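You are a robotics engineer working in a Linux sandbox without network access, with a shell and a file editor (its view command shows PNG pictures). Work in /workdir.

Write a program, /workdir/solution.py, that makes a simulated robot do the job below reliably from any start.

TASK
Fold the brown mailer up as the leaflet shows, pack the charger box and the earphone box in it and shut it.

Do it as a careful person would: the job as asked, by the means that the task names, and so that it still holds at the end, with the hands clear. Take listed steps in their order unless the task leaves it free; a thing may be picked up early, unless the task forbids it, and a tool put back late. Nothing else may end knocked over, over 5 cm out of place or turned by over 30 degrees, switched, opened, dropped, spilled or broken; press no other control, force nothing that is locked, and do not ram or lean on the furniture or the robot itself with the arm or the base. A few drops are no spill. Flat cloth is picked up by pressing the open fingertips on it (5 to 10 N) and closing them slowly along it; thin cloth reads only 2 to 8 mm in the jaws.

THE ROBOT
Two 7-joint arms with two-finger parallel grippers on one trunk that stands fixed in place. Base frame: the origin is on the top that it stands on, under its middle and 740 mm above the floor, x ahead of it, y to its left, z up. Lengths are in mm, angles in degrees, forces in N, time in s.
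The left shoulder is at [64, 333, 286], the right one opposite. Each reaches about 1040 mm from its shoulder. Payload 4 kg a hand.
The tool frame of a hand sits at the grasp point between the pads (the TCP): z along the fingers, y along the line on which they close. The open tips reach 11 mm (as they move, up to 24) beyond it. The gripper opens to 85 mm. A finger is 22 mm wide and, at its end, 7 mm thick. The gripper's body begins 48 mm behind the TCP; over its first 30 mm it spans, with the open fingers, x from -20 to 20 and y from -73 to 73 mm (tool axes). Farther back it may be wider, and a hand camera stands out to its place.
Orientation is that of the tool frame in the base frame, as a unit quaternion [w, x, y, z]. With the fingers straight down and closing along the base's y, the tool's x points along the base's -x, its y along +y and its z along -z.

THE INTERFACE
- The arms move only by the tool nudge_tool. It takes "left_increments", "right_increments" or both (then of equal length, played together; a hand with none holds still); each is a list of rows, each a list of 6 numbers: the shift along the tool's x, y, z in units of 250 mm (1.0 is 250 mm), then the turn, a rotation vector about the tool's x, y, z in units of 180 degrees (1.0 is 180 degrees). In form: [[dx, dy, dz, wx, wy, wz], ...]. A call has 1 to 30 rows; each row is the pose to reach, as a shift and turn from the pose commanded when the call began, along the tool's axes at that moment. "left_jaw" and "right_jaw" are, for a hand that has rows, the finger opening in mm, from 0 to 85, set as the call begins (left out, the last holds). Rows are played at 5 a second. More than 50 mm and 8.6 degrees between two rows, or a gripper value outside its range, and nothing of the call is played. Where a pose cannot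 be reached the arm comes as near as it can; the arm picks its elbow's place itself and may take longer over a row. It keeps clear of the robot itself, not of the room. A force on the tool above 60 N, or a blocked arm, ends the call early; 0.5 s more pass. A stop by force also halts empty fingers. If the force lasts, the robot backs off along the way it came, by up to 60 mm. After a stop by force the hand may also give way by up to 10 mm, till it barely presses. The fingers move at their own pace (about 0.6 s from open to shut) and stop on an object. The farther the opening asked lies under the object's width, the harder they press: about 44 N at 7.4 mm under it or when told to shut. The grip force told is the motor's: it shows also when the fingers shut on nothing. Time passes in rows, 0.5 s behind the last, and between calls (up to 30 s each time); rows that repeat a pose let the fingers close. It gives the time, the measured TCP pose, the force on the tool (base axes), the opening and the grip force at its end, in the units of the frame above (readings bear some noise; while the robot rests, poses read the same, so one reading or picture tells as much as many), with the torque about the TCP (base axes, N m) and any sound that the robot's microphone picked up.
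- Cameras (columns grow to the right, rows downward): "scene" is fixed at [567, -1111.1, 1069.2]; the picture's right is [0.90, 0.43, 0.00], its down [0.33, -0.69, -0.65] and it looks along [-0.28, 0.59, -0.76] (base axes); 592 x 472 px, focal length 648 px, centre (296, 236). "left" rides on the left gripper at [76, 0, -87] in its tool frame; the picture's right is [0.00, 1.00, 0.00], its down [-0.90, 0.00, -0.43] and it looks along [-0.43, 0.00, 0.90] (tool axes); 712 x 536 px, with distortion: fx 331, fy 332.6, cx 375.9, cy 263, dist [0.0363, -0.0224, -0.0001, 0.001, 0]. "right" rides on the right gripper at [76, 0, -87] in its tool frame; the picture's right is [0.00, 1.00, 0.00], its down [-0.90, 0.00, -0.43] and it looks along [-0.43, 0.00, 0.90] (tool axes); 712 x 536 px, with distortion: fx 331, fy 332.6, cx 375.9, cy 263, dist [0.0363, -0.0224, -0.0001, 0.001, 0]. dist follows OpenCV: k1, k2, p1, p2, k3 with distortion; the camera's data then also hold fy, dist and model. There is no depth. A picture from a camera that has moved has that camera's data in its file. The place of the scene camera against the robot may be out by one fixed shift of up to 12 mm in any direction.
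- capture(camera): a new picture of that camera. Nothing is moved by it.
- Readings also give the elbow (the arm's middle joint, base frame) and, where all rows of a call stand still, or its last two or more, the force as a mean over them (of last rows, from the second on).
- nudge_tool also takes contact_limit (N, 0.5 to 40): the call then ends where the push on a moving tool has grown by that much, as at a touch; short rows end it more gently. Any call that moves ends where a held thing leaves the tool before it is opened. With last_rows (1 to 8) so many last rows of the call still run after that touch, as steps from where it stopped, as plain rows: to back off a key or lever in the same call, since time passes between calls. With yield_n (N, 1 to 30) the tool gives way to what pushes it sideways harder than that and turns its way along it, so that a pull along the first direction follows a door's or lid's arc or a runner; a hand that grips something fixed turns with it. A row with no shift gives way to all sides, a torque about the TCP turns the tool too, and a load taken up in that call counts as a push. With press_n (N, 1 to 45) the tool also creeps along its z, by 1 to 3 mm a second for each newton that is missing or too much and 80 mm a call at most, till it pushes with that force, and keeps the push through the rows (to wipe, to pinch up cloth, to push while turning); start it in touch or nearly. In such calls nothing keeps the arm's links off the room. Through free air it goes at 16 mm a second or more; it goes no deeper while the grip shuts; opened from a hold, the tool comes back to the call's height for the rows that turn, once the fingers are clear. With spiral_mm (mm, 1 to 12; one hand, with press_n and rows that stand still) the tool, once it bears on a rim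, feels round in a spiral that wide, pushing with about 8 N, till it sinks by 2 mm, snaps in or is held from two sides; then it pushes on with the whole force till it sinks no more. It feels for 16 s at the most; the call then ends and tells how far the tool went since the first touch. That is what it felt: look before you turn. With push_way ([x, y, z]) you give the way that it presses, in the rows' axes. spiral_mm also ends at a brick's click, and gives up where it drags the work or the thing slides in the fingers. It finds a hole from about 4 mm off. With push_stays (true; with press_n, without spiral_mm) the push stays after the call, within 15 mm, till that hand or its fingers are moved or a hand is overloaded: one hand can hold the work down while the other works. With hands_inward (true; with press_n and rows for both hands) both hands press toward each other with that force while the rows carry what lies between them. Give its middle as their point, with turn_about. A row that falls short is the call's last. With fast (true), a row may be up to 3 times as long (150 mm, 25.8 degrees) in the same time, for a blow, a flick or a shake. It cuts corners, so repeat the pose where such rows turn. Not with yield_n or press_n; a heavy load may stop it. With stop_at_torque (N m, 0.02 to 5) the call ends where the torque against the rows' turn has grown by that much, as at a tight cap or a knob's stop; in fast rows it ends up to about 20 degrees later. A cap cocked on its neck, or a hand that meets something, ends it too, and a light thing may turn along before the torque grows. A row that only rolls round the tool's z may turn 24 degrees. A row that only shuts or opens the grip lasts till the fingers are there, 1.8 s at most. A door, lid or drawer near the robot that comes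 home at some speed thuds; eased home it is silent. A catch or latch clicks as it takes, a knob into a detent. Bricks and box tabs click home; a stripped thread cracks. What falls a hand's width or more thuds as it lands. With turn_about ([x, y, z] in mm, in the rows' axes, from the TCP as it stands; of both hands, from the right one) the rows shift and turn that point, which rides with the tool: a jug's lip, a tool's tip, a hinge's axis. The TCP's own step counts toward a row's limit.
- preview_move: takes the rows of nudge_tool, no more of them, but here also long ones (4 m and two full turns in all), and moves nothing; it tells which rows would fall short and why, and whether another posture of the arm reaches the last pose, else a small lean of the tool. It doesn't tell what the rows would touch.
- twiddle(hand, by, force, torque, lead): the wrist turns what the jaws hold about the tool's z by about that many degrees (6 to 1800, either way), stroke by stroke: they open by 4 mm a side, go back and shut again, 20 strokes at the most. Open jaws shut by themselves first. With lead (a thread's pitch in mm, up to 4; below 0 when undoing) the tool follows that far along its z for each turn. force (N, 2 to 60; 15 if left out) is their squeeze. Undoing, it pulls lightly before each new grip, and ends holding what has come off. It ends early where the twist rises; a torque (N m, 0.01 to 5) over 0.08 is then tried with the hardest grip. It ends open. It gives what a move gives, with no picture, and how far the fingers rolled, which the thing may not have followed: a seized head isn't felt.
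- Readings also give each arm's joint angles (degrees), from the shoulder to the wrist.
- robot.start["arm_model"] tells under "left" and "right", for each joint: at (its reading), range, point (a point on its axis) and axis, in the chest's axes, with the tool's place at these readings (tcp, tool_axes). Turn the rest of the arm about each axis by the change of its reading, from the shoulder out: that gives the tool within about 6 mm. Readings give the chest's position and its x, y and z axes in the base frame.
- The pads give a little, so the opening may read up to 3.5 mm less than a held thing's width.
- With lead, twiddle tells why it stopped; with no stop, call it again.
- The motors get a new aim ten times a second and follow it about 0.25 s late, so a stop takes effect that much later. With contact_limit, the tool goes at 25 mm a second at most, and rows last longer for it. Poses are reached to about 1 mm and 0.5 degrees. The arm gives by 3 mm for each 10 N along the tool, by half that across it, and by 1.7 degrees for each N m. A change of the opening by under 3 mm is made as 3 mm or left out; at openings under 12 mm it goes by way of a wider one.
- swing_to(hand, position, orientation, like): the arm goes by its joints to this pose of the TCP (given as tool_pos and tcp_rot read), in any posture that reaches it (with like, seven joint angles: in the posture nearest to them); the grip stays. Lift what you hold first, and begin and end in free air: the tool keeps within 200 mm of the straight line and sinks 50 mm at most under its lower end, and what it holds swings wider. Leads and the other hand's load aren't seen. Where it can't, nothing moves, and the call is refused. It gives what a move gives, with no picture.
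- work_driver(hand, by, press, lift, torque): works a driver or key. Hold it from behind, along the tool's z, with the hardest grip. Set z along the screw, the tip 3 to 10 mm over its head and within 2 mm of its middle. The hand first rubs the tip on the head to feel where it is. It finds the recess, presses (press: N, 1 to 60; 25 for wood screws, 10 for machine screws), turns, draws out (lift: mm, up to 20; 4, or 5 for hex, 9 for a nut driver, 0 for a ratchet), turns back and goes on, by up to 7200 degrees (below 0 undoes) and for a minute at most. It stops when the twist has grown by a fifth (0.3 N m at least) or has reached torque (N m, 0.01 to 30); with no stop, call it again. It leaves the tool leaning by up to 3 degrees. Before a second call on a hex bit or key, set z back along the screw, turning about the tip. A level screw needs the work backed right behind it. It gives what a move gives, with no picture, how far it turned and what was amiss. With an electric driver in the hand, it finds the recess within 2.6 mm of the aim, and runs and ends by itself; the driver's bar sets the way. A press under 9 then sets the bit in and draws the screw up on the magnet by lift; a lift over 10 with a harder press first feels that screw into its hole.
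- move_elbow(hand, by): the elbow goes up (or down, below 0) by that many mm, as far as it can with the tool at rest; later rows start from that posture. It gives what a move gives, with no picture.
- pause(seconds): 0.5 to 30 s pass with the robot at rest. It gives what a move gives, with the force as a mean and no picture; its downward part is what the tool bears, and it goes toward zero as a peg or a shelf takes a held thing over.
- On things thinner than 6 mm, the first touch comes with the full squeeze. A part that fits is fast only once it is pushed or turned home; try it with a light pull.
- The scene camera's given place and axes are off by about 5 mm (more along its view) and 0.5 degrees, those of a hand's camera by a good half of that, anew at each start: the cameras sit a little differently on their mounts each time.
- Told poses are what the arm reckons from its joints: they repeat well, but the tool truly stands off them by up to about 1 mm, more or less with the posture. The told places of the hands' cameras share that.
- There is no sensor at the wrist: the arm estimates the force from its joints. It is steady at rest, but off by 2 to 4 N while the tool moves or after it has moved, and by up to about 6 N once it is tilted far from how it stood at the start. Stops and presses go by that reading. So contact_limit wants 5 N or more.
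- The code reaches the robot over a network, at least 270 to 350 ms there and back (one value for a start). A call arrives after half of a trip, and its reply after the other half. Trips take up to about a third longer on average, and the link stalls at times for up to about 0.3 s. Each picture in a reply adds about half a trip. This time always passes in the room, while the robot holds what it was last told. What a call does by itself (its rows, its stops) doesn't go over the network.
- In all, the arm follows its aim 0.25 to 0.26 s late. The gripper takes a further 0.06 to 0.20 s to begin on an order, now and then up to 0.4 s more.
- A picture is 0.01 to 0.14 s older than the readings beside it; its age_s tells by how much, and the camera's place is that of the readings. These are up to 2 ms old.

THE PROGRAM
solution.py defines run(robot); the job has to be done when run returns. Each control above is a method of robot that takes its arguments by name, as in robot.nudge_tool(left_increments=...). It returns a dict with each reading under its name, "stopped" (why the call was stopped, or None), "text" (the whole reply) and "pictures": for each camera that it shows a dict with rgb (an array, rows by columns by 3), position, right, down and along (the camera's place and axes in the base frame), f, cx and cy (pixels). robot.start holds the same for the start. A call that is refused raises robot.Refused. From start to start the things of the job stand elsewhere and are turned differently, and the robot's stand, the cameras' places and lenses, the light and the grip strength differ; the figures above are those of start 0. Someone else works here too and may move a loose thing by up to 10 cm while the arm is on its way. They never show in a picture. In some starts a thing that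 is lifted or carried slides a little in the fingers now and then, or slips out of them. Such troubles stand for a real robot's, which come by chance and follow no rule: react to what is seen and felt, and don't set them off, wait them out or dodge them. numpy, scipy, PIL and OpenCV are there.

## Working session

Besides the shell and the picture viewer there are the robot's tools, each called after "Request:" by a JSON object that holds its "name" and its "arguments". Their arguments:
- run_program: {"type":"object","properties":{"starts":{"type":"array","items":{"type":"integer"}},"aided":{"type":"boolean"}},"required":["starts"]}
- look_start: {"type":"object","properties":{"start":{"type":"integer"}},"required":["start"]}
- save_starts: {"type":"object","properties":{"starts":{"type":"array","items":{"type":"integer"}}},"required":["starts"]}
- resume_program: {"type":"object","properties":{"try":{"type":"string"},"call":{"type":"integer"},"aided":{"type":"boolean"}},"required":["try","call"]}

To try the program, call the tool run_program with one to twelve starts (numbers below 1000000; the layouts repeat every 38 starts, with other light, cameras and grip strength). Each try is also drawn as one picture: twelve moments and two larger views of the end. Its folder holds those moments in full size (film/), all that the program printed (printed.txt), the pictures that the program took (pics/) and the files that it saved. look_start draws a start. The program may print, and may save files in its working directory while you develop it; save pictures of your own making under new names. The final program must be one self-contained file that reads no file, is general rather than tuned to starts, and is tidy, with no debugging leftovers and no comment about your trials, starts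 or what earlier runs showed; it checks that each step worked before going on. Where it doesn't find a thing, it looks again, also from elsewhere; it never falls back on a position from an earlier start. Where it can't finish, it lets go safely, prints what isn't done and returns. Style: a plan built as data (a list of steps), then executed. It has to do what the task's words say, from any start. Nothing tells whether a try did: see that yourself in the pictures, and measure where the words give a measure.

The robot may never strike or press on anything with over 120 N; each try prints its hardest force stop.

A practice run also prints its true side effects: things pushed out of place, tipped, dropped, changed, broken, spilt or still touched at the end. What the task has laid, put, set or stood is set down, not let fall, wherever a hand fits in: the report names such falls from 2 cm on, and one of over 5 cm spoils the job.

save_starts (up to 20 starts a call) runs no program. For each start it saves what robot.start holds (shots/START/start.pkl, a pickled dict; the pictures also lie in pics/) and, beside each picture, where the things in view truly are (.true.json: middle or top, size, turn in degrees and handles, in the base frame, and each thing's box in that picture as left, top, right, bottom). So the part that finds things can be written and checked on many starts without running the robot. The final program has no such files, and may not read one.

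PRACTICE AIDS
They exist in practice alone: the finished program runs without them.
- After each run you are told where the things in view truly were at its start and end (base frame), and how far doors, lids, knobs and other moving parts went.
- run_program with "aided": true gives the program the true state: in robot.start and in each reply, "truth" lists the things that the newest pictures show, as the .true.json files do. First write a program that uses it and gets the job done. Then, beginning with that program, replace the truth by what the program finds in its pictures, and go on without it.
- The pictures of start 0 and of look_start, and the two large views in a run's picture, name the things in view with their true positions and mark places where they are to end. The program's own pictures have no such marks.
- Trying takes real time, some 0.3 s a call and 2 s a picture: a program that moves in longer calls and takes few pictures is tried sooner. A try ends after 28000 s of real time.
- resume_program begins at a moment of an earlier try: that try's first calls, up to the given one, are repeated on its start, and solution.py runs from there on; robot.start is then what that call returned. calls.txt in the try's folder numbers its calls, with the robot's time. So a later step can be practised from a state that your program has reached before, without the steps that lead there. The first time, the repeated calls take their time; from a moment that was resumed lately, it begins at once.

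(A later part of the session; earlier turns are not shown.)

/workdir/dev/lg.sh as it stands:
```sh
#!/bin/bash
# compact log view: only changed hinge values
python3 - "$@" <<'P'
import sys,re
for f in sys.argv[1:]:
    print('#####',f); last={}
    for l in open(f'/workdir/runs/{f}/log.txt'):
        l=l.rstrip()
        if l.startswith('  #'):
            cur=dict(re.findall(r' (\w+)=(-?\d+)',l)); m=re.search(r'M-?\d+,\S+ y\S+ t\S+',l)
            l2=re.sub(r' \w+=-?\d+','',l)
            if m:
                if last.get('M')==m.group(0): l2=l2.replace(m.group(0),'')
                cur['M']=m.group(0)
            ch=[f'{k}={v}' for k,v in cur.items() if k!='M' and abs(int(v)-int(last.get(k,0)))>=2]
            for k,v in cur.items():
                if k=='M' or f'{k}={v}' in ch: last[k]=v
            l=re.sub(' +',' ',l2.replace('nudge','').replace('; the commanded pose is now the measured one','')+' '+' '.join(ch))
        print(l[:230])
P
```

Request:
{"name": "run_program", "arguments": {"starts": [76,78,81,87,94,112], "aided": true}}

```text
start 76: the program ran to its end; ended at 943 s after 385 calls; force stops 0; side effects: none; picture: runs/044_start76/film.png
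truly, at the start (base frame, mm): brown mailer middle [248.0, -243.0, 2.0], turned 62.0 degrees; charger box middle [127.0, -700.0, 10.0], turned 148.0 degrees; brown mailer inside top [245.0, -241.0, 3.0], turned 62.0 degrees; earphone box middle [153.0, 53.0, 9.0], turned -46.0 degrees; brown mailer right front ear middle [381.0, -177.0, 2.0], turned to -0.0 degrees (shut 90.0, open 0.0); brown mailer right inner wall middle [341.0, -66.0, 2.0], turned to 0.0 degrees (shut 90.0, open 0.0); brown mailer right wall top middle [325.0, -97.0, 2.0], turned to 0.0 degrees (shut 90.0, open 0.0); brown mailer right outer wall middle [309.0, -127.0, 2.0], turned to -0.0 degrees (shut 90.0, open 0.0); brown mailer left front ear middle [269.0, -389.0, 2.0], turned to -0.0 degrees (shut 90.0, open 0.0); brown mailer front wall middle [326.0, -283.0, 2.0], turned to 0.0 degrees (shut 90.0, open 0.0); brown mailer right back ear middle [227.0, -96.0, 2.0], turned to 0.0 degrees (shut 90.0, open 0.0)
truly, at the end (base frame, mm): brown mailer middle [297.0, -323.0, 2.0], turned 85.0 degrees; charger box middle [296.0, -277.0, 13.0], turned -4.0 degrees; brown mailer inside top [293.0, -323.0, 3.0], turned 85.0 degrees; earphone box middle [290.0, -351.0, 12.0], turned -5.0 degrees; brown mailer left wall top middle [289.0, -418.0, 64.0], turned to 93.4 degrees (shut 90.0, open 0.0); brown mailer left outer wall middle [288.0, -421.0, 33.0], turned to 89.6 degrees (shut 90.0, open 0.0); brown mailer left lid wing middle [288.0, -408.0, 39.0], turned to 92.3 degrees (shut 90.0, open 0.0); brown mailer left inner wall middle [289.0, -414.0, 33.0], turned to 85.9 degrees (shut 90.0, open 0.0); brown mailer lid middle [297.0, -323.0, 62.0], turned to 91.3 degrees (shut 90.0, open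 0.0); brown mailer back wall middle [242.0, -318.0, 33.0], turned to 91.1 degrees (shut 90.0, open 0.0); brown mailer right wall top middle [306.0, -228.0, 64.0], turned to 92.1 degrees (shut 90.0, open 0.0); brown mailer front wall middle [354.0, -328.0, 33.0], turned to 89.3 degrees (shut 90.0, open 0.0); brown mailer right back ear middle [275.0, -225.0, 31.0], turned to 89.5 degrees (shut 90.0, open 0.0); brown mailer right outer wall middle [306.0, -225.0, 33.0], turned to 89.6 degrees (shut 90.0, open 0.0); brown mailer right lid wing middle [304.0, -237.0, 39.0], turned to 91.0 degrees (shut 90.0, open 0.0); brown mailer right inner wall middle [306.0, -232.0, 33.0], turned to 87.3 degrees (shut 90.0, open 0.0)
truly, parts that move: brown mailer right front ear turns from 90 (shut) to 0 (open) degrees: -0 at the start, -31.4 to 152.4 on the way, 89.5 at the end; brown mailer right inner wall turns from 90 (shut) to 0 (open) degrees: 0 at the start, 0 to 110.7 on the way, 87.3 at the end; brown mailer right wall top turns from 90 (shut) to 0 (open) degrees: 0 at the start, 0 to 96.8 on the way, 92.1 at the end; brown mailer right outer wall turns from 90 (shut) to 0 (open) degrees: -0 at the start, -2.4 to 90.4 on the way, 89.6 at the end; brown mailer left front ear turns from 90 (shut) to 0 (open) degrees: -0 at the start, -31.4 to 151.9 on the way, 89.5 at the end; brown mailer front wall turns from 90 (shut) to 0 (open) degrees: 0 at the start, 0 to 147.8 on the way, 89.3 at the end; brown mailer right back ear turns from 90 (shut) to 0 (open) degrees: 0 at the start, -27.8 to 152.7 on the way, 89.5 at the end; brown mailer left outer wall turns from 90 (shut) to 0 (open) degrees: -0 at the start, -0 to 90 on the way, 89.6 at the end
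The mailer is folded, packed and shut.

start 78: the program ran to its end; ended at 727 s after 309 calls; force stops 0; side effects: none; picture: runs/044_start78/film.png
truly, at the start (base frame, mm): brown mailer middle [239.0, 397.0, 2.0], turned -151.0 degrees; charger box middle [516.0, 734.0, 10.0], turned 68.0 degrees; brown mailer inside top [240.0, 394.0, 3.0], turned -151.0 degrees; mailer leaflet middle [406.0, 46.0, 133.0], turned -153.0 degrees; brown mailer left inner wall middle [412.0, 495.0, 2.0], turned to 0.0 degrees (shut 90.0, open 0.0); brown mailer left wall top middle [382.0, 478.0, 2.0], turned to 0.0 degrees (shut 90.0, open 0.0); brown mailer left front ear middle [301.0, 532.0, 2.0], turned to -0.0 degrees (shut 90.0, open 0.0); brown mailer left outer wall middle [352.0, 461.0, 2.0], turned to -0.0 degrees (shut 90.0, open 0.0); brown mailer tuck flap middle [364.0, 173.0, 2.0], turned to -0.0 degrees (shut 90.0, open 0.0); brown mailer left back ear middle [386.0, 380.0, 2.0], turned to 0.0 degrees (shut 90.0, open 0.0); brown mailer front wall middle [196.0, 474.0, 2.0], turned to 0.0 degrees (shut 90.0, open 0.0); brown mailer right lid wing middle [228.0, 191.0, 2.0], turned to 0.0 degrees (shut 90.0, open 0.0); brown mailer lid middle [324.0, 245.0, 2.0], turned to -0.0 degrees (shut 90.0, open 0.0); brown mailer left lid wing middle [420.0, 299.0, 2.0], turned to 0.0 degrees (shut 90.0, open 0.0); brown mailer back wall middle [282.0, 320.0, 2.0], turned to -0.0 degrees (shut 90.0, open 0.0); brown mailer right back ear middle [176.0, 263.0, 2.0], turned to 0.0 degrees (shut 90.0, open 0.0)
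truly, at the end (base frame, mm): brown mailer middle [362.0, 481.0, 2.0], turned 75.0 degrees; charger box middle [679.0, 720.0, 10.0], turned 0.0 degrees; brown mailer inside top [358.0, 482.0, 3.0], turned 75.0 degrees; earphone box middle [0.0, 170.0, 9.0], turned 25.0 degrees; mailer leaflet middle [406.0, 46.0, 133.0], turned -153.0 degrees; brown mailer right lid wing middle [322.0, 606.0, 119.0], turned to 1.4 degrees (shut 90.0, open 0.0); brown mailer tuck flap middle [302.0, 497.0, 195.0], turned to 43.6 degrees (shut 90.0, open 0.0); brown mailer lid middle [292.0, 500.0, 118.0], turned to 0.8 degrees (shut 90.0, open 0.0); brown mailer right back ear middle [353.0, 583.0, 35.0], turned to 87.4 degrees (shut 90.0, open 0.0); brown mailer right inner wall middle [394.0, 596.0, 65.0], turned to 68.8 degrees (shut 90.0, open 0.0); brown mailer left lid wing middle [263.0, 394.0, 119.0], turned to 0.2 degrees (shut 90.0, open 0.0); brown mailer right wall top middle [401.0, 622.0, 47.0], turned to 39.6 degrees (shut 90.0, open 0.0); brown mailer back wall middle [303.0, 497.0, 33.0], turned to 82.0 degrees (shut 90.0, open 0.0); brown mailer right outer wall middle [394.0, 599.0, 22.0], turned to 41.3 degrees (shut 90.0, open 0.0); brown mailer right front ear middle [419.0, 565.0, 33.0], turned to 87.9 degrees (shut 90.0, open 0.0); brown mailer left inner wall middle [309.0, 289.0, 2.0], turned to 0.3 degrees (shut 90.0, open 0.0)
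truly, parts that move: brown mailer left inner wall turns from 90 (shut) to 0 (open) degrees: 0 at the start, -0.1 to 0.5 on the way, 0.3 at the end; brown mailer left wall top turns from 90 (shut) to 0 (open) degrees: 0 at the start, -0.5 to 0.5 on the way, 0.3 at the end; brown mailer left front ear turns from 90 (shut) to 0 (open) degrees: -0 at the start, -27.9 to -0 on the way, -12.7 at the end; brown mailer left outer wall turns from 90 (shut) to 0 (open) degrees: -0 at the start, -0.1 to 5.2 on the way, 0.1 at the end; brown mailer tuck flap turns from 90 (shut) to 0 (open) degrees: -0 at the start, -0 to 107 on the way, 43.6 at the end; brown mailer left back ear turns from 90 (shut) to 0 (open) degrees: 0 at the start, -24 to 0.4 on the way, -10.4 at the end; brown mailer front wall turns from 90 (shut) to 0 (open) degrees: 0 at the start, 0 to 147 on the way, 87.9 at the end; brown mailer right lid wing turns from 90 (shut) to 0 (open) degrees: 0 at the start, 0 to 6.6 on the way, 1.4 at the end
Stopped: it didn't stay so.  Not done: right side, left back ear, left front ear, left side, left wing, right wing, charger box, earphone box, shut

start 81: the program ran to its end; ended at 399 s after 135 calls; force stops 1, the hardest at 60 N; side effects: none; picture: runs/044_start81/film.png
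truly, at the start (base frame, mm): brown mailer middle [166.0, -28.0, 2.0], turned 92.0 degrees; charger box middle [210.0, -335.0, 10.0], turned -141.0 degrees; brown mailer inside top [162.0, -28.0, 3.0], turned 92.0 degrees; earphone box middle [13.0, 224.0, 9.0], turned -137.0 degrees; brown mailer right front ear middle [249.0, 95.0, 2.0], turned to -0.0 degrees (shut 90.0, open 0.0); brown mailer front wall middle [254.0, -25.0, 2.0], turned to 0.0 degrees (shut 90.0, open 0.0); brown mailer left front ear middle [257.0, -145.0, 2.0], turned to -0.0 degrees (shut 90.0, open 0.0); brown mailer right outer wall middle [162.0, 102.0, 2.0], turned to -0.0 degrees (shut 90.0, open 0.0); brown mailer right wall top middle [161.0, 137.0, 2.0], turned to 0.0 degrees (shut 90.0, open 0.0); brown mailer right inner wall middle [160.0, 171.0, 2.0], turned to 0.0 degrees (shut 90.0, open 0.0)
truly, at the end (base frame, mm): brown mailer middle [142.0, -26.0, 2.0], turned 89.0 degrees; charger box middle [239.0, -641.0, 10.0], turned 180.0 degrees; brown mailer inside top [138.0, -26.0, 3.0], turned 89.0 degrees; earphone box middle [81.0, -600.0, 9.0], turned 180.0 degrees; brown mailer left front ear middle [227.0, -147.0, 2.0], turned to 0.0 degrees (shut 90.0, open 0.0); brown mailer left inner wall middle [140.0, -225.0, 2.0], turned to -0.1 degrees (shut 90.0, open 0.0); brown mailer left wall top middle [140.0, -191.0, 2.0], turned to -0.2 degrees (shut 90.0, open 0.0); brown mailer left outer wall middle [140.0, -156.0, 2.0], turned to 0.3 degrees (shut 90.0, open 0.0); brown mailer front wall middle [229.0, -27.0, 2.0], turned to 0.9 degrees (shut 90.0, open 0.0); brown mailer right inner wall middle [144.0, 173.0, 2.0], turned to -0.0 degrees (shut 90.0, open 0.0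); brown mailer right front ear middle [229.0, 93.0, 2.0], turned to 0.7 degrees (shut 90.0, open 0.0); brown mailer right wall top middle [143.0, 139.0, 2.0], turned to -0.0 degrees (shut 90.0, open 0.0); brown mailer left back ear middle [54.0, -145.0, 2.0], turned to 0.7 degrees (shut 90.0, open 0.0); brown mailer right outer wall middle [143.0, 104.0, 2.0], turned to 0.4 degrees (shut 90.0, open 0.0); brown mailer back wall middle [53.0, -25.0, 2.0], turned to 0.1 degrees (shut 90.0, open 0.0); brown mailer right back ear middle [56.0, 95.0, 2.0], turned to 0.4 degrees (shut 90.0, open 0.0)
truly, parts that move: brown mailer right front ear turns from 90 (shut) to 0 (open) degrees: -0 at the start, -0 to 0.7 on the way, 0.7 at the end; brown mailer front wall turns from 90 (shut) to 0 (open) degrees: 0 at the start, 0 to 0.9 on the way, 0.9 at the end; brown mailer left front ear turns from 90 (shut) to 0 (open) degrees: -0 at the start, -0 to -0 on the way, 0 at the end; brown mailer right outer wall turns from 90 (shut) to 0 (open) degrees: -0 at the start, -0 to 0.4 on the way, 0.4 at the end; brown mailer right wall top turns from 90 (shut) to 0 (open) degrees: 0 at the start, 0 to 0 on the way, -0 at the end; brown mailer right inner wall turns from 90 (shut) to 0 (open) degrees: 0 at the start, 0 to 0 on the way, -0 at the end; brown mailer right back ear turns from 90 (shut) to 0 (open) degrees: 0 at the start, 0 to 0.4 on the way, 0.4 at the end; brown mailer back wall turns from 90 (shut) to 0 (open) degrees: -0 at the start, -0 to 0.1 on the way, 0.1 at the end
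Stopped: it didn't stay so.  Not done: flap, lid, back wall, right back ear, right front ear, right side, left back ear, left front ear, left side, left wing, right wing, charger box, earphone box, shut

start 87: the program ran to its end; ended at 896 s after 380 calls; force stops 0; side effects: none; picture: runs/044_start87/film.png
truly, at the start (base frame, mm): brown mailer middle [257.0, -313.0, 2.0], turned 114.0 degrees; charger box middle [147.0, -620.0, 10.0], turned -44.0 degrees; brown mailer inside top [253.0, -314.0, 3.0], turned 114.0 degrees; earphone box middle [42.0, -165.0, 9.0], turned -103.0 degrees; brown mailer right front ear middle [288.0, -168.0, 2.0], turned to -0.0 degrees (shut 90.0, open 0.0); brown mailer right inner wall middle [177.0, -130.0, 2.0], turned to 0.0 degrees (shut 90.0, open 0.0); brown mailer right wall top middle [191.0, -162.0, 2.0], turned to 0.0 degrees (shut 90.0, open 0.0); brown mailer right outer wall middle [205.0, -194.0, 2.0], turned to -0.0 degrees (shut 90.0, open 0.0); brown mailer left lid wing middle [141.0, -484.0, 2.0], turned to 0.0 degrees (shut 90.0, open 0.0); brown mailer front wall middle [337.0, -278.0, 2.0], turned to 0.0 degrees (shut 90.0, open 0.0); brown mailer tuck flap middle [21.0, -416.0, 2.0], turned to -0.0 degrees (shut 90.0, open 0.0); brown mailer left back ear middle [226.0, -457.0, 2.0], turned to 0.0 degrees (shut 90.0, open 0.0); brown mailer lid middle [97.0, -383.0, 2.0], turned to -0.0 degrees (shut 90.0, open 0.0); brown mailer right back ear middle [129.0, -237.0, 2.0], turned to 0.0 degrees (shut 90.0, open 0.0)
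truly, at the end (base frame, mm): brown mailer middle [298.0, -303.0, 2.0], turned 88.0 degrees; brown mailer left wall top middle [294.0, -398.0, 64.0], turned to 93.7 degrees (shut 90.0, open 0.0); brown mailer left outer wall middle [294.0, -401.0, 33.0], turned to 89.6 degrees (shut 90.0, open 0.0); brown mailer left lid wing middle [293.0, -389.0, 39.0], turned to 90.9 degrees (shut 90.0, open 0.0); brown mailer left inner wall middle [294.0, -394.0, 33.0], turned to 85.7 degrees (shut 90.0, open 0.0); brown mailer lid middle [297.0, -303.0, 62.0], turned to 91.5 degrees (shut 90.0, open 0.0); brown mailer back wall middle [242.0, -301.0, 33.0], turned to 90.9 degrees (shut 90.0, open 0.0); brown mailer front wall middle [355.0, -305.0, 33.0], turned to 89.3 degrees (shut 90.0, open 0.0); brown mailer right wall top middle [301.0, -208.0, 64.0], turned to 93.8 degrees (shut 90.0, open 0.0); brown mailer right back ear middle [270.0, -207.0, 31.0], turned to 89.5 degrees (shut 90.0, open 0.0); brown mailer right outer wall middle [302.0, -204.0, 33.0], turned to 89.6 degrees (shut 90.0, open 0.0); brown mailer right inner wall middle [301.0, -212.0, 33.0], turned to 85.5 degrees (shut 90.0, open 0.0)
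truly, parts that move: brown mailer right front ear turns from 90 (shut) to 0 (open) degrees: -0 at the start, -27.9 to 154.5 on the way, 89.5 at the end; brown mailer right inner wall turns from 90 (shut) to 0 (open) degrees: 0 at the start, 0 to 108.7 on the way, 85.5 at the end; brown mailer right wall top turns from 90 (shut) to 0 (open) degrees: 0 at the start, 0 to 97.1 on the way, 93.8 at the end; brown mailer right outer wall turns from 90 (shut) to 0 (open) degrees: -0 at the start, -0 to 90.4 on the way, 89.6 at the end; brown mailer left lid wing turns from 90 (shut) to 0 (open) degrees: 0 at the start, 0 to 154.2 on the way, 90.9 at the end; brown mailer front wall turns from 90 (shut) to 0 (open) degrees: 0 at the start, 0 to 147.1 on the way, 89.3 at the end; brown mailer tuck flap turns from 90 (shut) to 0 (open) degrees: -0 at the start, -0 to 107.1 on the way, 88.1 at the end; brown mailer left back ear turns from 90 (shut) to 0 (open) degrees: 0 at the start, -28 to 158.3 on the way, 89.5 at the end
The mailer is folded, packed and shut.

start 94: the program ran to its end; ended at 485 s after 200 calls; force stops 0; side effects: none; picture: runs/044_start94/film.png
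truly, at the start (base frame, mm): brown mailer middle [299.0, -380.0, 2.0], turned -68.0 degrees; charger box middle [95.0, -81.0, 10.0], turned -129.0 degrees; brown mailer inside top [302.0, -379.0, 3.0], turned -68.0 degrees; earphone box middle [552.0, -504.0, 9.0], turned 109.0 degrees; brown mailer right inner wall middle [374.0, -565.0, 2.0], turned to -0.0 degrees (shut 90.0, open 0.0); mailer leaflet middle [519.0, -75.0, 133.0], turned -39.0 degrees; brown mailer right wall top middle [361.0, -533.0, 2.0], turned to -0.0 degrees (shut 90.0, open 0.0); brown mailer right outer wall middle [348.0, -501.0, 2.0], turned to 0.0 degrees (shut 90.0, open 0.0); brown mailer right back ear middle [424.0, -458.0, 2.0], turned to -0.0 degrees (shut 90.0, open 0.0); brown mailer right front ear middle [264.0, -524.0, 2.0], turned to 0.0 degrees (shut 90.0, open 0.0); brown mailer right lid wing middle [502.0, -416.0, 2.0], turned to 0.0 degrees (shut 90.0, open 0.0); brown mailer left lid wing middle [418.0, -212.0, 2.0], turned to 0.0 degrees (shut 90.0, open 0.0); brown mailer back wall middle [380.0, -347.0, 2.0], turned to -0.0 degrees (shut 90.0, open 0.0); brown mailer left back ear middle [333.0, -237.0, 2.0], turned to 0.0 degrees (shut 90.0, open 0.0); brown mailer front wall middle [217.0, -414.0, 2.0], turned to 0.0 degrees (shut 90.0, open 0.0); brown mailer left inner wall middle [223.0, -196.0, 2.0], turned to -0.0 degrees (shut 90.0, open 0.0)
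truly, at the end (base frame, mm): brown mailer middle [223.0, -490.0, 2.0], turned -82.0 degrees; charger box middle [158.0, 43.0, 10.0], turned -31.0 degrees; brown mailer inside top [227.0, -489.0, 3.0], turned -82.0 degrees; brown mailer left back ear middle [291.0, -358.0, 2.0], turned to 0.2 degrees (shut 90.0, open 0.0); brown mailer left lid wing middle [380.0, -355.0, 2.0], turned to 0.5 degrees (shut 90.0, open 0.0); brown mailer left outer wall middle [204.0, -361.0, 2.0], turned to 0.0 degrees (shut 90.0, open 0.0); brown mailer left wall top middle [199.0, -327.0, 2.0], turned to 0.0 degrees (shut 90.0, open 0.0); brown mailer left inner wall middle [194.0, -293.0, 2.0], turned to -0.0 degrees (shut 90.0, open 0.0); brown mailer back wall middle [311.0, -477.0, 2.0], turned to -0.0 degrees (shut 90.0, open 0.0); brown mailer lid middle [396.0, -464.0, 2.0], turned to 0.0 degrees (shut 90.0, open 0.0); brown mailer left front ear middle [143.0, -381.0, 31.0], turned to -9.1 degrees (shut 90.0, open 0.0); brown mailer tuck flap middle [478.0, -452.0, 2.0], turned to 1.0 degrees (shut 90.0, open 0.0); brown mailer front wall middle [165.0, -498.0, 33.0], turned to 85.2 degrees (shut 90.0, open 0.0); mailer leaflet middle [519.0, -73.0, 133.0], turned -39.0 degrees; brown mailer right lid wing middle [413.0, -573.0, 2.0], turned to 0.2 degrees (shut 90.0, open 0.0); brown mailer right back ear middle [327.0, -596.0, 2.0], turned to 0.2 degrees (shut 90.0, open 0.0)
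truly, parts that move: brown mailer right inner wall turns from 90 (shut) to 0 (open) degrees: -0 at the start, -0 to -0 on the way, -0 at the end; brown mailer right wall top turns from 90 (shut) to 0 (open) degrees: -0 at the start, -0 to -0 on the way, 0 at the end; brown mailer right outer wall turns from 90 (shut) to 0 (open) degrees: 0 at the start, 0 to 0.1 on the way, -0 at the end; brown mailer right back ear turns from 90 (shut) to 0 (open) degrees: -0 at the start, -0 to 0.2 on the way, 0.2 at the end; brown mailer right front ear turns from 90 (shut) to 0 (open) degrees: 0 at the start, -21.8 to 0 on the way, -9.1 at the end; brown mailer right lid wing turns from 90 (shut) to 0 (open) degrees: 0 at the start, 0 to 0.2 on the way, 0.2 at the end; brown mailer left lid wing turns from 90 (shut) to 0 (open) degrees: 0 at the start, 0 to 0.6 on the way, 0.5 at the end; brown mailer back wall turns from 90 (shut) to 0 (open) degrees: -0 at the start, -0 to 0.1 on the way, -0 at the end
Stopped: it didn't stay so.  Not done: flap, lid, back wall, right back ear, right front ear, right side, left back ear, left front ear, left side, left wing, right wing, charger box, earphone box, shut

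start 112: the program ran to its end; ended at 930 s after 403 calls; force stops 0; side effects: none; picture: runs/044_start112/film.png
truly, at the start (base frame, mm): brown mailer middle [257.0, -216.0, 2.0], turned 59.0 degrees; charger box middle [233.0, -515.0, 10.0], turned -52.0 degrees; brown mailer inside top [254.0, -214.0, 3.0], turned 59.0 degrees; earphone box middle [186.0, 102.0, 9.0], turned 127.0 degrees; brown mailer right inner wall middle [361.0, -46.0, 2.0], turned to 0.0 degrees (shut 90.0, open 0.0); brown mailer right wall top middle [343.0, -75.0, 2.0], turned to 0.0 degrees (shut 90.0, open 0.0); brown mailer right outer wall middle [325.0, -105.0, 2.0], turned to -0.0 degrees (shut 90.0, open 0.0); brown mailer right front ear middle [394.0, -159.0, 2.0], turned to -0.0 degrees (shut 90.0, open 0.0); brown mailer right back ear middle [246.0, -69.0, 2.0], turned to 0.0 degrees (shut 90.0, open 0.0); brown mailer right lid wing middle [166.0, -31.0, 2.0], turned to 0.0 degrees (shut 90.0, open 0.0); brown mailer front wall middle [332.0, -262.0, 2.0], turned to 0.0 degrees (shut 90.0, open 0.0); brown mailer back wall middle [182.0, -170.0, 2.0], turned to -0.0 degrees (shut 90.0, open 0.0); brown mailer left front ear middle [269.0, -364.0, 2.0], turned to -0.0 degrees (shut 90.0, open 0.0); brown mailer lid middle [109.0, -125.0, 2.0], turned to -0.0 degrees (shut 90.0, open 0.0)
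truly, at the end (base frame, mm): brown mailer middle [290.0, -305.0, 2.0], turned 84.0 degrees; charger box middle [290.0, -261.0, 13.0], turned 176.0 degrees; earphone box middle [282.0, -333.0, 12.0], turned -6.0 degrees; brown mailer right wall top middle [301.0, -210.0, 64.0], turned to 93.8 degrees (shut 90.0, open 0.0); brown mailer lid middle [290.0, -305.0, 62.0], turned to 91.3 degrees (shut 90.0, open 0.0); brown mailer right lid wing middle [299.0, -219.0, 39.0], turned to 91.4 degrees (shut 90.0, open 0.0); brown mailer right inner wall middle [300.0, -214.0, 33.0], turned to 85.5 degrees (shut 90.0, open 0.0); brown mailer right outer wall middle [301.0, -207.0, 33.0], turned to 89.6 degrees (shut 90.0, open 0.0); brown mailer right back ear middle [270.0, -207.0, 31.0], turned to 89.5 degrees (shut 90.0, open 0.0); brown mailer right front ear middle [332.0, -214.0, 32.0], turned to 89.5 degrees (shut 90.0, open 0.0); brown mailer back wall middle [235.0, -299.0, 33.0], turned to 91.1 degrees (shut 90.0, open 0.0); brown mailer front wall middle [347.0, -311.0, 33.0], turned to 89.2 degrees (shut 90.0, open 0.0); brown mailer tuck flap middle [344.0, -311.0, 32.0], turned to 88.3 degrees (shut 90.0, open 0.0); brown mailer left wall top middle [280.0, -400.0, 65.0], turned to 88.3 degrees (shut 90.0, open 0.0); brown mailer left inner wall middle [280.0, -396.0, 34.0], turned to 91.1 degrees (shut 90.0, open 0.0); brown mailer left outer wall middle [279.0, -403.0, 33.0], turned to 89.6 degrees (shut 90.0, open 0.0)
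truly, parts that move: brown mailer right inner wall turns from 90 (shut) to 0 (open) degrees: 0 at the start, 0 to 109.1 on the way, 85.5 at the end; brown mailer right wall top turns from 90 (shut) to 0 (open) degrees: 0 at the start, 0 to 99 on the way, 93.8 at the end; brown mailer right outer wall turns from 90 (shut) to 0 (open) degrees: -0 at the start, -0 to 90.4 on the way, 89.6 at the end; brown mailer right front ear turns from 90 (shut) to 0 (open) degrees: -0 at the start, -32.7 to 155.1 on the way, 89.5 at the end; brown mailer right back ear turns from 90 (shut) to 0 (open) degrees: 0 at the start, -18.4 to 147.8 on the way, 89.5 at the end; brown mailer right lid wing turns from 90 (shut) to 0 (open) degrees: 0 at the start, -0.7 to 155.3 on the way, 91.4 at the end; brown mailer front wall turns from 90 (shut) to 0 (open) degrees: 0 at the start, 0 to 148.1 on the way, 89.2 at the end; brown mailer back wall turns from 90 (shut) to 0 (open) degrees: -0 at the start, -0 to 150.2 on the way, 91.1 at the end
The mailer is folded, packed and shut.
```

```bash
cd /workdir; cat /tmp/load.txt | tr '\n' ';'; echo; dev/lg.sh 044_start81 | cut -c1-190 | grep -v "   box \|at call" | sed -n 1,200p | tail -n +12
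```

```text
09:10:13 0 347 0.59;09:12:13 18 1578 0.39;09:14:13 18 2077 4.96;09:16:13 18 2108 6.05;09:18:13 18 2035 5.00;09:20:13 18 2063 1.02;09:22:13 18 2053 0.38;09:24:13 18 2055 0.23;09:26:13 15 1794 0.12;09:28:13 15 1784 0.10;09:30:13 12 1482 0.15;09:32:13 12 1477 0.02;09:34:13 12 1476 0.06;09:36:13 12 1481 0.01;09:38:13 12 1472 0.03;09:40:13 12 1475 0.06;09:42:13 9 1157 0.30;09:44:13 6 855 0.10;09:46:13 0 349 0.15;
   view right [242.5 -23.9 241.6  -0.1  30.4   0.1  85. ]
 #18 42s R20 g85.1 l[-1 -2 0] r[-1 1 1] 
 #19 44s R5 g85.1 l[-1 -2 0] r[0 2 0] 
 #20 46s move_ l[-1 -2 0] r[-2 1 0] right hand out of reach, approached as far as the arm can: row 1 
   view right [257.9 -24.4 234.  180.1  29.5   0.   85. ]
calibrated [165.4 -27.5  91.9] [0.1 0.2 0.1] 0.77 {'scene': array([-2.6,  0.7,  6.7, -0.1, -0.2,  0.3]), 'left': array([ 1.7, -1.9,  2. , -0. ,  0.3, -0.3]), 'right': array([-0.8,  1.8,  0.7
   found earphone box [ 12.1 223.6  43.2] err [-0.9 -0.4  0.2] z,tilt [9. 0.] in mailer [257.2 144.1]
   found charger box [ 209.7 -334.4   38.8] err [-0.3  0.6 -0.2] z,tilt [10.  0.] in mailer [-308.3  -33.3]
== front wall
   parks earphone box right [-27.   0.   8. 180.  12. -10.  74.] [  80. -600.    0.]
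 #22 80s L9 g85.1 l[0 0 0] r[-2 1 0] lag[ 1.1 0.6 -0.9] 
 #23 83s R9 g74.1 l[0 0 0] r[-1 0 2] lag[-1.1 -0.1 -1. ] 
 #24 85s move_ l[0 0 0] r[-1 0 1] right hand out of reach, approached as far as the arm can: row 1 
   found earphone box [ 12.9 223.3  43.1] err [-0.1 -0.7  0.1] z,tilt [9. 0.] in mailer [257.2 144.1]
 #26 89s R8 g74.1 l[0 0 0] r[-3 0 1] 
 #27 91s R1 g50.2 l[0 0 0] r[-2 0 3] 
 #28 93s R5 g50.2 l[0 0 0] r[-2 1 0] lag[ 1.4 -0.5 0.1] 
 #29 98s R20 g50.2 l[0 0 0] r[-1 1 1] 
 #30 104s R20 g50.2 l[0 0 0] r[-2 0 0] 
 #31 108s R17 g50.2 l[0 0 0] r[-1 0 1] 
 #32 109s move_ l[0 0 0] r[-2 2 2] right hand out of reach, approached as far as the arm can: row 1 
   in hand [-1.3  0.5  2.2  0.3 -0.  -0.1  0. ] [0.7 0.5 1.8 0.6 1.3 1.  0. ] 0.84
   held err [-1.   1.2 -0.1] tilt 10.0
 #34 112s R7 g50.2 l[0 0 0] r[-2 -1 15] lag[ 0.2 -0.2 -4. ] 
 #35 115s R1 g74.9 l[0 0 0] r[-1 0 1] lag[-0. -0.8 -4.2] 
 #36 116s R3 g74.9 l[0 0 0] r[0 0 0] 
   parks charger box right [ 0.  0.  5.  0. 36.  0. 74.] [ 240. -640.    0.]
 #37 124s R21 g74.9 l[0 0 0] r[-1 0 1] 
 #38 127s R11 g74.9 l[0 0 0] r[0 1 1] 
 #39 130s move_ l[0 0 0] r[0 2 0] right hand out of reach, approached as far as the arm can: row 1 
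   found charger box [ 210.  -333.3   38.8] err [ 0.   1.7 -0.2] z,tilt [10.  0.] in mailer [-308.3  -33.3]
 #41 133s R8 g74.5 l[0 0 0] r[-1 0 0] 
 #42 135s R1 g52.1 l[0 0 0] r[-1 0 0] 
 #43 137s R5 g52.1 l[0 0 0] r[-2 1 0] 
 #44 140s R8 g52.1 l[0 0 0] r[1 -1 1] 
 #45 142s move_ l[0 0 0] r[-1 2 0] right hand out of reach, approached as far as the arm can: row 1 
   in hand [ 1.8 -0.8  0.6 -0.3  0.1 -0.3  0. ] [1.1 0.6 0.4 0.7 0.4 0.8 0. ] 0.91
   held err [0.8 0.3 0.2] tilt 0.0
 #47 145s R7 g52.1 l[0 0 0] r[-1 0 2] 
 #48 146s R1 g74.1 l[0 0 0] r[-1 0 0] 
 #49 148s R3 g74.1 l[0 -1 0] r[0 0 0] 
 room 16.8 right hold [-60.  25.   3. 120. -15.  26.  44.] way [ -60. -140.   -1.  -90.    0.    0.    0.]
 #50 154s L25 g43.7 l[1 0 -1] r[-1 0 0] lag[-0.5 0.1 3.4] 
 #51 156s move_ l[1 -2 0] r[-1 0 0] left hand out of reach, approached as far as the arm can: row 1 
 #52 157s L5 g43.7 l[0 -1 0] r[-1 0 0] 
 #53 160s L6 g44.8 l[-3 -1 23] r[-1 0 0] lag[ 1.8 2.8 -11.3] 
 #54 161s L2 g45.6 l[-2 -1 31] r[-1 0 0] lag[ 1.6 3.9 -15.4] 
 #55 165s R13 g0.0 l[-2 -2 31] r[-3 0 0] lag[-1.5 0.7 1.7] 
 #56 167s move_ l[-2 -1 31] r[-2 0 0] right hand out of reach, approached as far as the arm can: row 1 
   see [57, 58, 59] 0.1s 0.76 n271 lead99 err [-1.   0.2 -0.2]
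 work
 #60 170s R3 g0.0 l[-2 -1 32] r[-1 1 1] 
 #61 172s R6 g0.0 l[-2 -1 32] r[0 2 3] right hand out of reach, approached as far as the arm can: row 4 (row 4: joint 1 at its end (1 is at the shoulder); short by 4.0 mm and 0.0 degrees) 
 #62 173s R17 g0.0 l[-2 -1 32] r[0 1 4] right hand out of reach, approached as far as the arm can: row 1 (row 1: joint 1 at its end (1 is at the shoulder); short by 9.0 mm and 0.0 degrees) 
   edge beyond -21.8 [ 21.8  -0.4 -38.2]
 #63 174s R1 g0.0 l[-2 -1 31] r[-4 0 6] lag[ 2.6 -0.8 -0.1] 
 #64 176s R6 g0.0 l[-2 -1 31] r[0 0 2] right hand out of reach, approached as far as the arm can: row 5 (row 5: joint 1 at its end (1 is at the shoulder); short by 7.0 mm and 0.0 degrees) 
 #65 177s R19 g0.0 l[-2 -1 31] r[0 -1 -1] right hand out of reach, approached as far as the arm can: row 1 (row 1: joint 1 at its end (1 is at the shoulder); short by 7.0 mm and 0.0 degrees)
   short 50.3
 #66 178s R7 g0.0 l[-2 -1 32] r[3 -1 8] right hand out of reach, approached as far as the arm can: row 2 (row 2: joint 1 at its end (1 is at the shoulder); short by 8.0 mm and 0.0 degrees) 
   short 46.6
 #67 180s R6 g0.0 l[-2 -1 32] r[8 0 22] right hand out of reach, approached as far as the arm can: row 2 (row 2: joint 1 at its end (1 is at the shoulder); short by 9.0 mm and 0.0 degrees) 
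   short 46.6
 #68 181s R6 g0.0 l[-2 -1 31] r[8 0 30] right hand out of reach, approached as far as the arm can: row 1 (row 1: joint 1 at its end (1 is at the shoulder); short by 5.0 mm and 0.0 degrees) 
 #69 194s pause l[-2 -1 31] r[8 0 30] 
 #70 196s R18 g0.0 l[0 0 3] r[-1 0 0] M142,-26,2 y89 t0 stopped in row 4 (left hand): the force on the tool passed its limit at 60 N (the readings are from after the stop) right hand out of 
 #71 198s R4 g0.0 l[0 0 3] r[-1 2 1] 
HALT stopped in row 4 (left hand): the force on the tool passed its limit at 60 N (the readings are from after the stop); the commanded pose is now the measured one
 #72 200s L6 g43.3 l[1 -1 -1] r[-1 2 1] lag[ 8.8 4.6 -16.7] 
 #73 204s L13 g43.3 l[0 -1 0] r[-1 1 1] lag[ 7.4 4.2 -14.6] 
HALT the left hand didn't get through: it fell short
   view left [ 189.6  -11.3  157.6 -149.9  -29.1    0.6   44. ]
   see [74, 75] 1.2s 0.54 n259 lead99 err [-0.9  0.4  0.5] Lfe -22/0 Rfe -9/0 F 80/0
 #76 211s L17 g43.3 l[2 0 0] r[-1 1 1] 
   view left [143.8  -7.4 128.  -30.1 -15.2  -0.3  44. ]
   see [74, 75, 77] 1.6s 0.52 n412 lead99 err [-1.2 -0.6  0.5] Lfe -7/0 Rfe -8/0 F 80/0
 #78 218s L19 g43.3 l[0 0 0] r[-1 2 1] 
   view left [267.4  10.7 195.   90.2  21.1  21.2  44. ]
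   see [74, 75, 77, 79] 2.1s 0.51 n566 lead99 err [-1.1 -0.7  0.5] Lfe -5/0 Rfe -8/0 F 80/0
== flap
   drag left [  0.  -56.5  26.  180.    0.    0.   34. ] [ 160. -160.  240.]
 #80 223s R6 g0.0 l[-1 0 -1] r[-1 1 0] lag[1.2 1.2 0.5] 
 #81 226s move_ l[-1 0 -1] r[-1 0 1] 
 #82 231s L21 g33.8 l[0 0 0] r[-2 0 1] 
 #83 233s L5 g33.8 l[0 0 0] r[-2 0 0] lag[1. 0.4 1. ] 
 #84 235s L5 g33.8 l[1 -1 0] r[-2 0 1] 
 #85 236s L1 g0.0 l[0 -2 0] r[-1 0 1] 
HALT the left hand didn't get hold of the mailer
 #86 238s L1 g33.8 l[0 -2 0] r[-1 0 1] 
 #87 240s L6 g33.8 l[1 0 -2] r[-2 0 0] 
 #88 251s L22 g33.8 l[1 0 0] r[-1 0 1] 
 #89 252s L2 g33.8 l[1 0 0] r[-1 0 1] 
 #90 254s move_ l[0 -1 0] r[-2 0 1] left hand out of reach, approached as far as the arm can: row 1 
   view left [-125.5  -17.3  133.8 -239.9  -21.4   21.1   34. ]
   see [91, 92] 1.1s 0.56 n324 lead14 err [-0.7  0.   0.5] Lfe -5/0
   drag left [  0.  -56.5  26.  180.    0.    0.   34. ] [ 160. -160.  240.]
 #93 267s L22 g33.8 l[0 -1 0] r[-1 0 1] 
 #94 268s L2 g33.8 l[0 0 0] r[-1 0 0] 
 #95 270s L5 g33.8 l[0 0 0] r[-1 0 1] 
 #96 272s L1 g0.0 l[0 0 -1] r[-2 0 1] 
HALT the left hand didn't get hold of the mailer
 #97 273s L1 g33.8 l[0 0 0] r[-2 0 1] 
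 #98 275s L6 g33.8 l[0 -1 -1] r[-1 0 1] 
 #99 286s L22 g33.8 l[1 0 0] r[-1 0 1] 
 #100 287s L2 g33.8 l[0 -1 0] r[-1 0 1] 
   view left [-125.6  -16.1  132.6 -240.2  -21.5   21.2   34. ]
   see [101, 102] 1.0s 0.56 n321 lead13 err [-0.7  0.1  0.5] Lfe -5/0
   drag left [  0.  -56.5  26.  180.    0.    0.   34. ] [ 160. -160.  240.]
 #103 300s L22 g33.8 l[1 0 0] r[-1 0 1] 
 #104 301s L2 g33.8 l[0 0 0] r[-1 0 1] lag[-0.3 -1.2 1.6] 
 #105 303s L5 g33.8 l[1 0 0] r[-2 0 1] 
 #106 305s L1 g0.0 l[0 -1 -1] r[-2 0 1] 
HALT the left hand didn't get hold of the mailer
 #107 306s L1 g33.8 l[0 0 -1] r[-2 0 1] 
 #108 308s L6 g33.8 l[0 -1 -1] r[-1 0 1] 
 #109 319s L22 g33.8 l[0 0 -1] r[-1 0 0] 
 #110 320s L2 g33.8 l[0 0 0] r[-2 0 1] lag[ 0.1 0.2 -1.6] 
   view left [-125.2  -15.9  135.3 -239.7  -20.9   21.3   34. ]
   see [111, 112] 1.2s 0.57 n323 lead14 err [-0.7  0.2  0.5] Lfe -5/0
   drag left [  0.  -56.5  26.  180.    0.    0.   34. ] [ 160. -160.  240.]
 #113 334s L22 g33.8 l[0 -1 0] r[-2 0 1] 
 #114 335s L2 g33.8 l[0 -1 -1] r[-1 0 1] 
 #115 337s L5 g33.8 l[1 -2 0] r[-1 0 1] 
 #116 338s L1 g0.0 l[0 -1 0] r[-2 0 1] 
HALT the left hand didn't get hold of the mailer
 #117 340s L1 g33.8 l[0 -1 0] r[-1 0 1] 
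 #118 342s L6 g33.8 l[0 0 -1] r[-1 0 1] lag[ 0.8 0.8 -0.9] 
 #119 352s L22 g33.8 l[1 0 -1] r[-1 0 1] 
 #120 354s L2 g33.8 l[0 0 -1] r[-1 0 1] 
   view left [-125.5  -16.1  133.4 -239.9  -21.4   21.3   34. ]
   see [121, 122] 1.1s 0.56 n320 lead14 err [-0.6  0.1  0.5] Lfe -5/0
   drag left [  0.  -56.5  26.  180.    0.    0.   34. ] [ 160. -160.  240.]
 #123 366s L22 g33.8 l[0 0 0] r[-1 0 1] 
 #124 367s L2 g33.8 l[0 -2 -1] r[-2 0 1] lag[-0.5 1.4 0.6] 
 #125 369s L5 g33.8 l[1 0 -1] r[-2 0 1] 
 #126 371s L1 g0.0 l[2 0 0] r[-2 0 1] 
HALT the left hand didn't get hold of the mailer
 #127 372s L1 g33.8 l[2 0 0] r[-1 0 1] 
 #128 374s L6 g33.8 l[0 -1 -2] r[-2 0 1] lag[ 0.6 -1. -0.8] 
 #129 385s L22 g33.8 l[0 0 -1] r[-1 0 1] 
 #130 386s L2 g33.8 l[1 -1 0] r[-1 0 1] 
   view left [-125.   -15.5  133.3 -239.7  -21.4   21.    34. ]
   see [131, 132] 1.1s 0.56 n320 lead16 err [-0.7  0.   0.5] Lfe -5/0
 #133 396s L23 g33.8 l[0 -1 0] r[-2 0 1] 
 #134 398s L3 g33.8 l[0 -2 -1] r[-2 0 1] lag[-1.1 1.4 0.8] 
 #135 399s move_ l[0 -1 0] r[-1 0 1] left hand out of reach, approached as far as the arm can: row 1 
END {'mailer': array([142., -26.,  89.]), 'folds': {'floor': 0.0, 'front wall': 0.9, 'back wall': 0.1, 'lid': -0.1, 'flap': 0.0, 'left front ear': 0.0, 'left back ear': 0.7, 'left wing': 0.0
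```

```bash
cd /workdir; wc -l src/*.py; ls runs | tail -12
```

```text
   335 src/p1_robot.py
   155 src/p2_world.py
   480 src/p3_steps.py
   394 src/p4_planner.py
   500 src/p5_vision.py
   617 src/p6_job.py
  2481 total
041_start51
041_start53
042_start61
042_start83
043_start61
043_start83
044_start112
044_start76
044_start78
044_start81
044_start87
044_start94
[ctx9] card fit reworked (rim polarity, lead); dev/mk.sh dev/na.py dev/h.py = log truth, no substitution; /tmp/seq.py RUN replays vision
```

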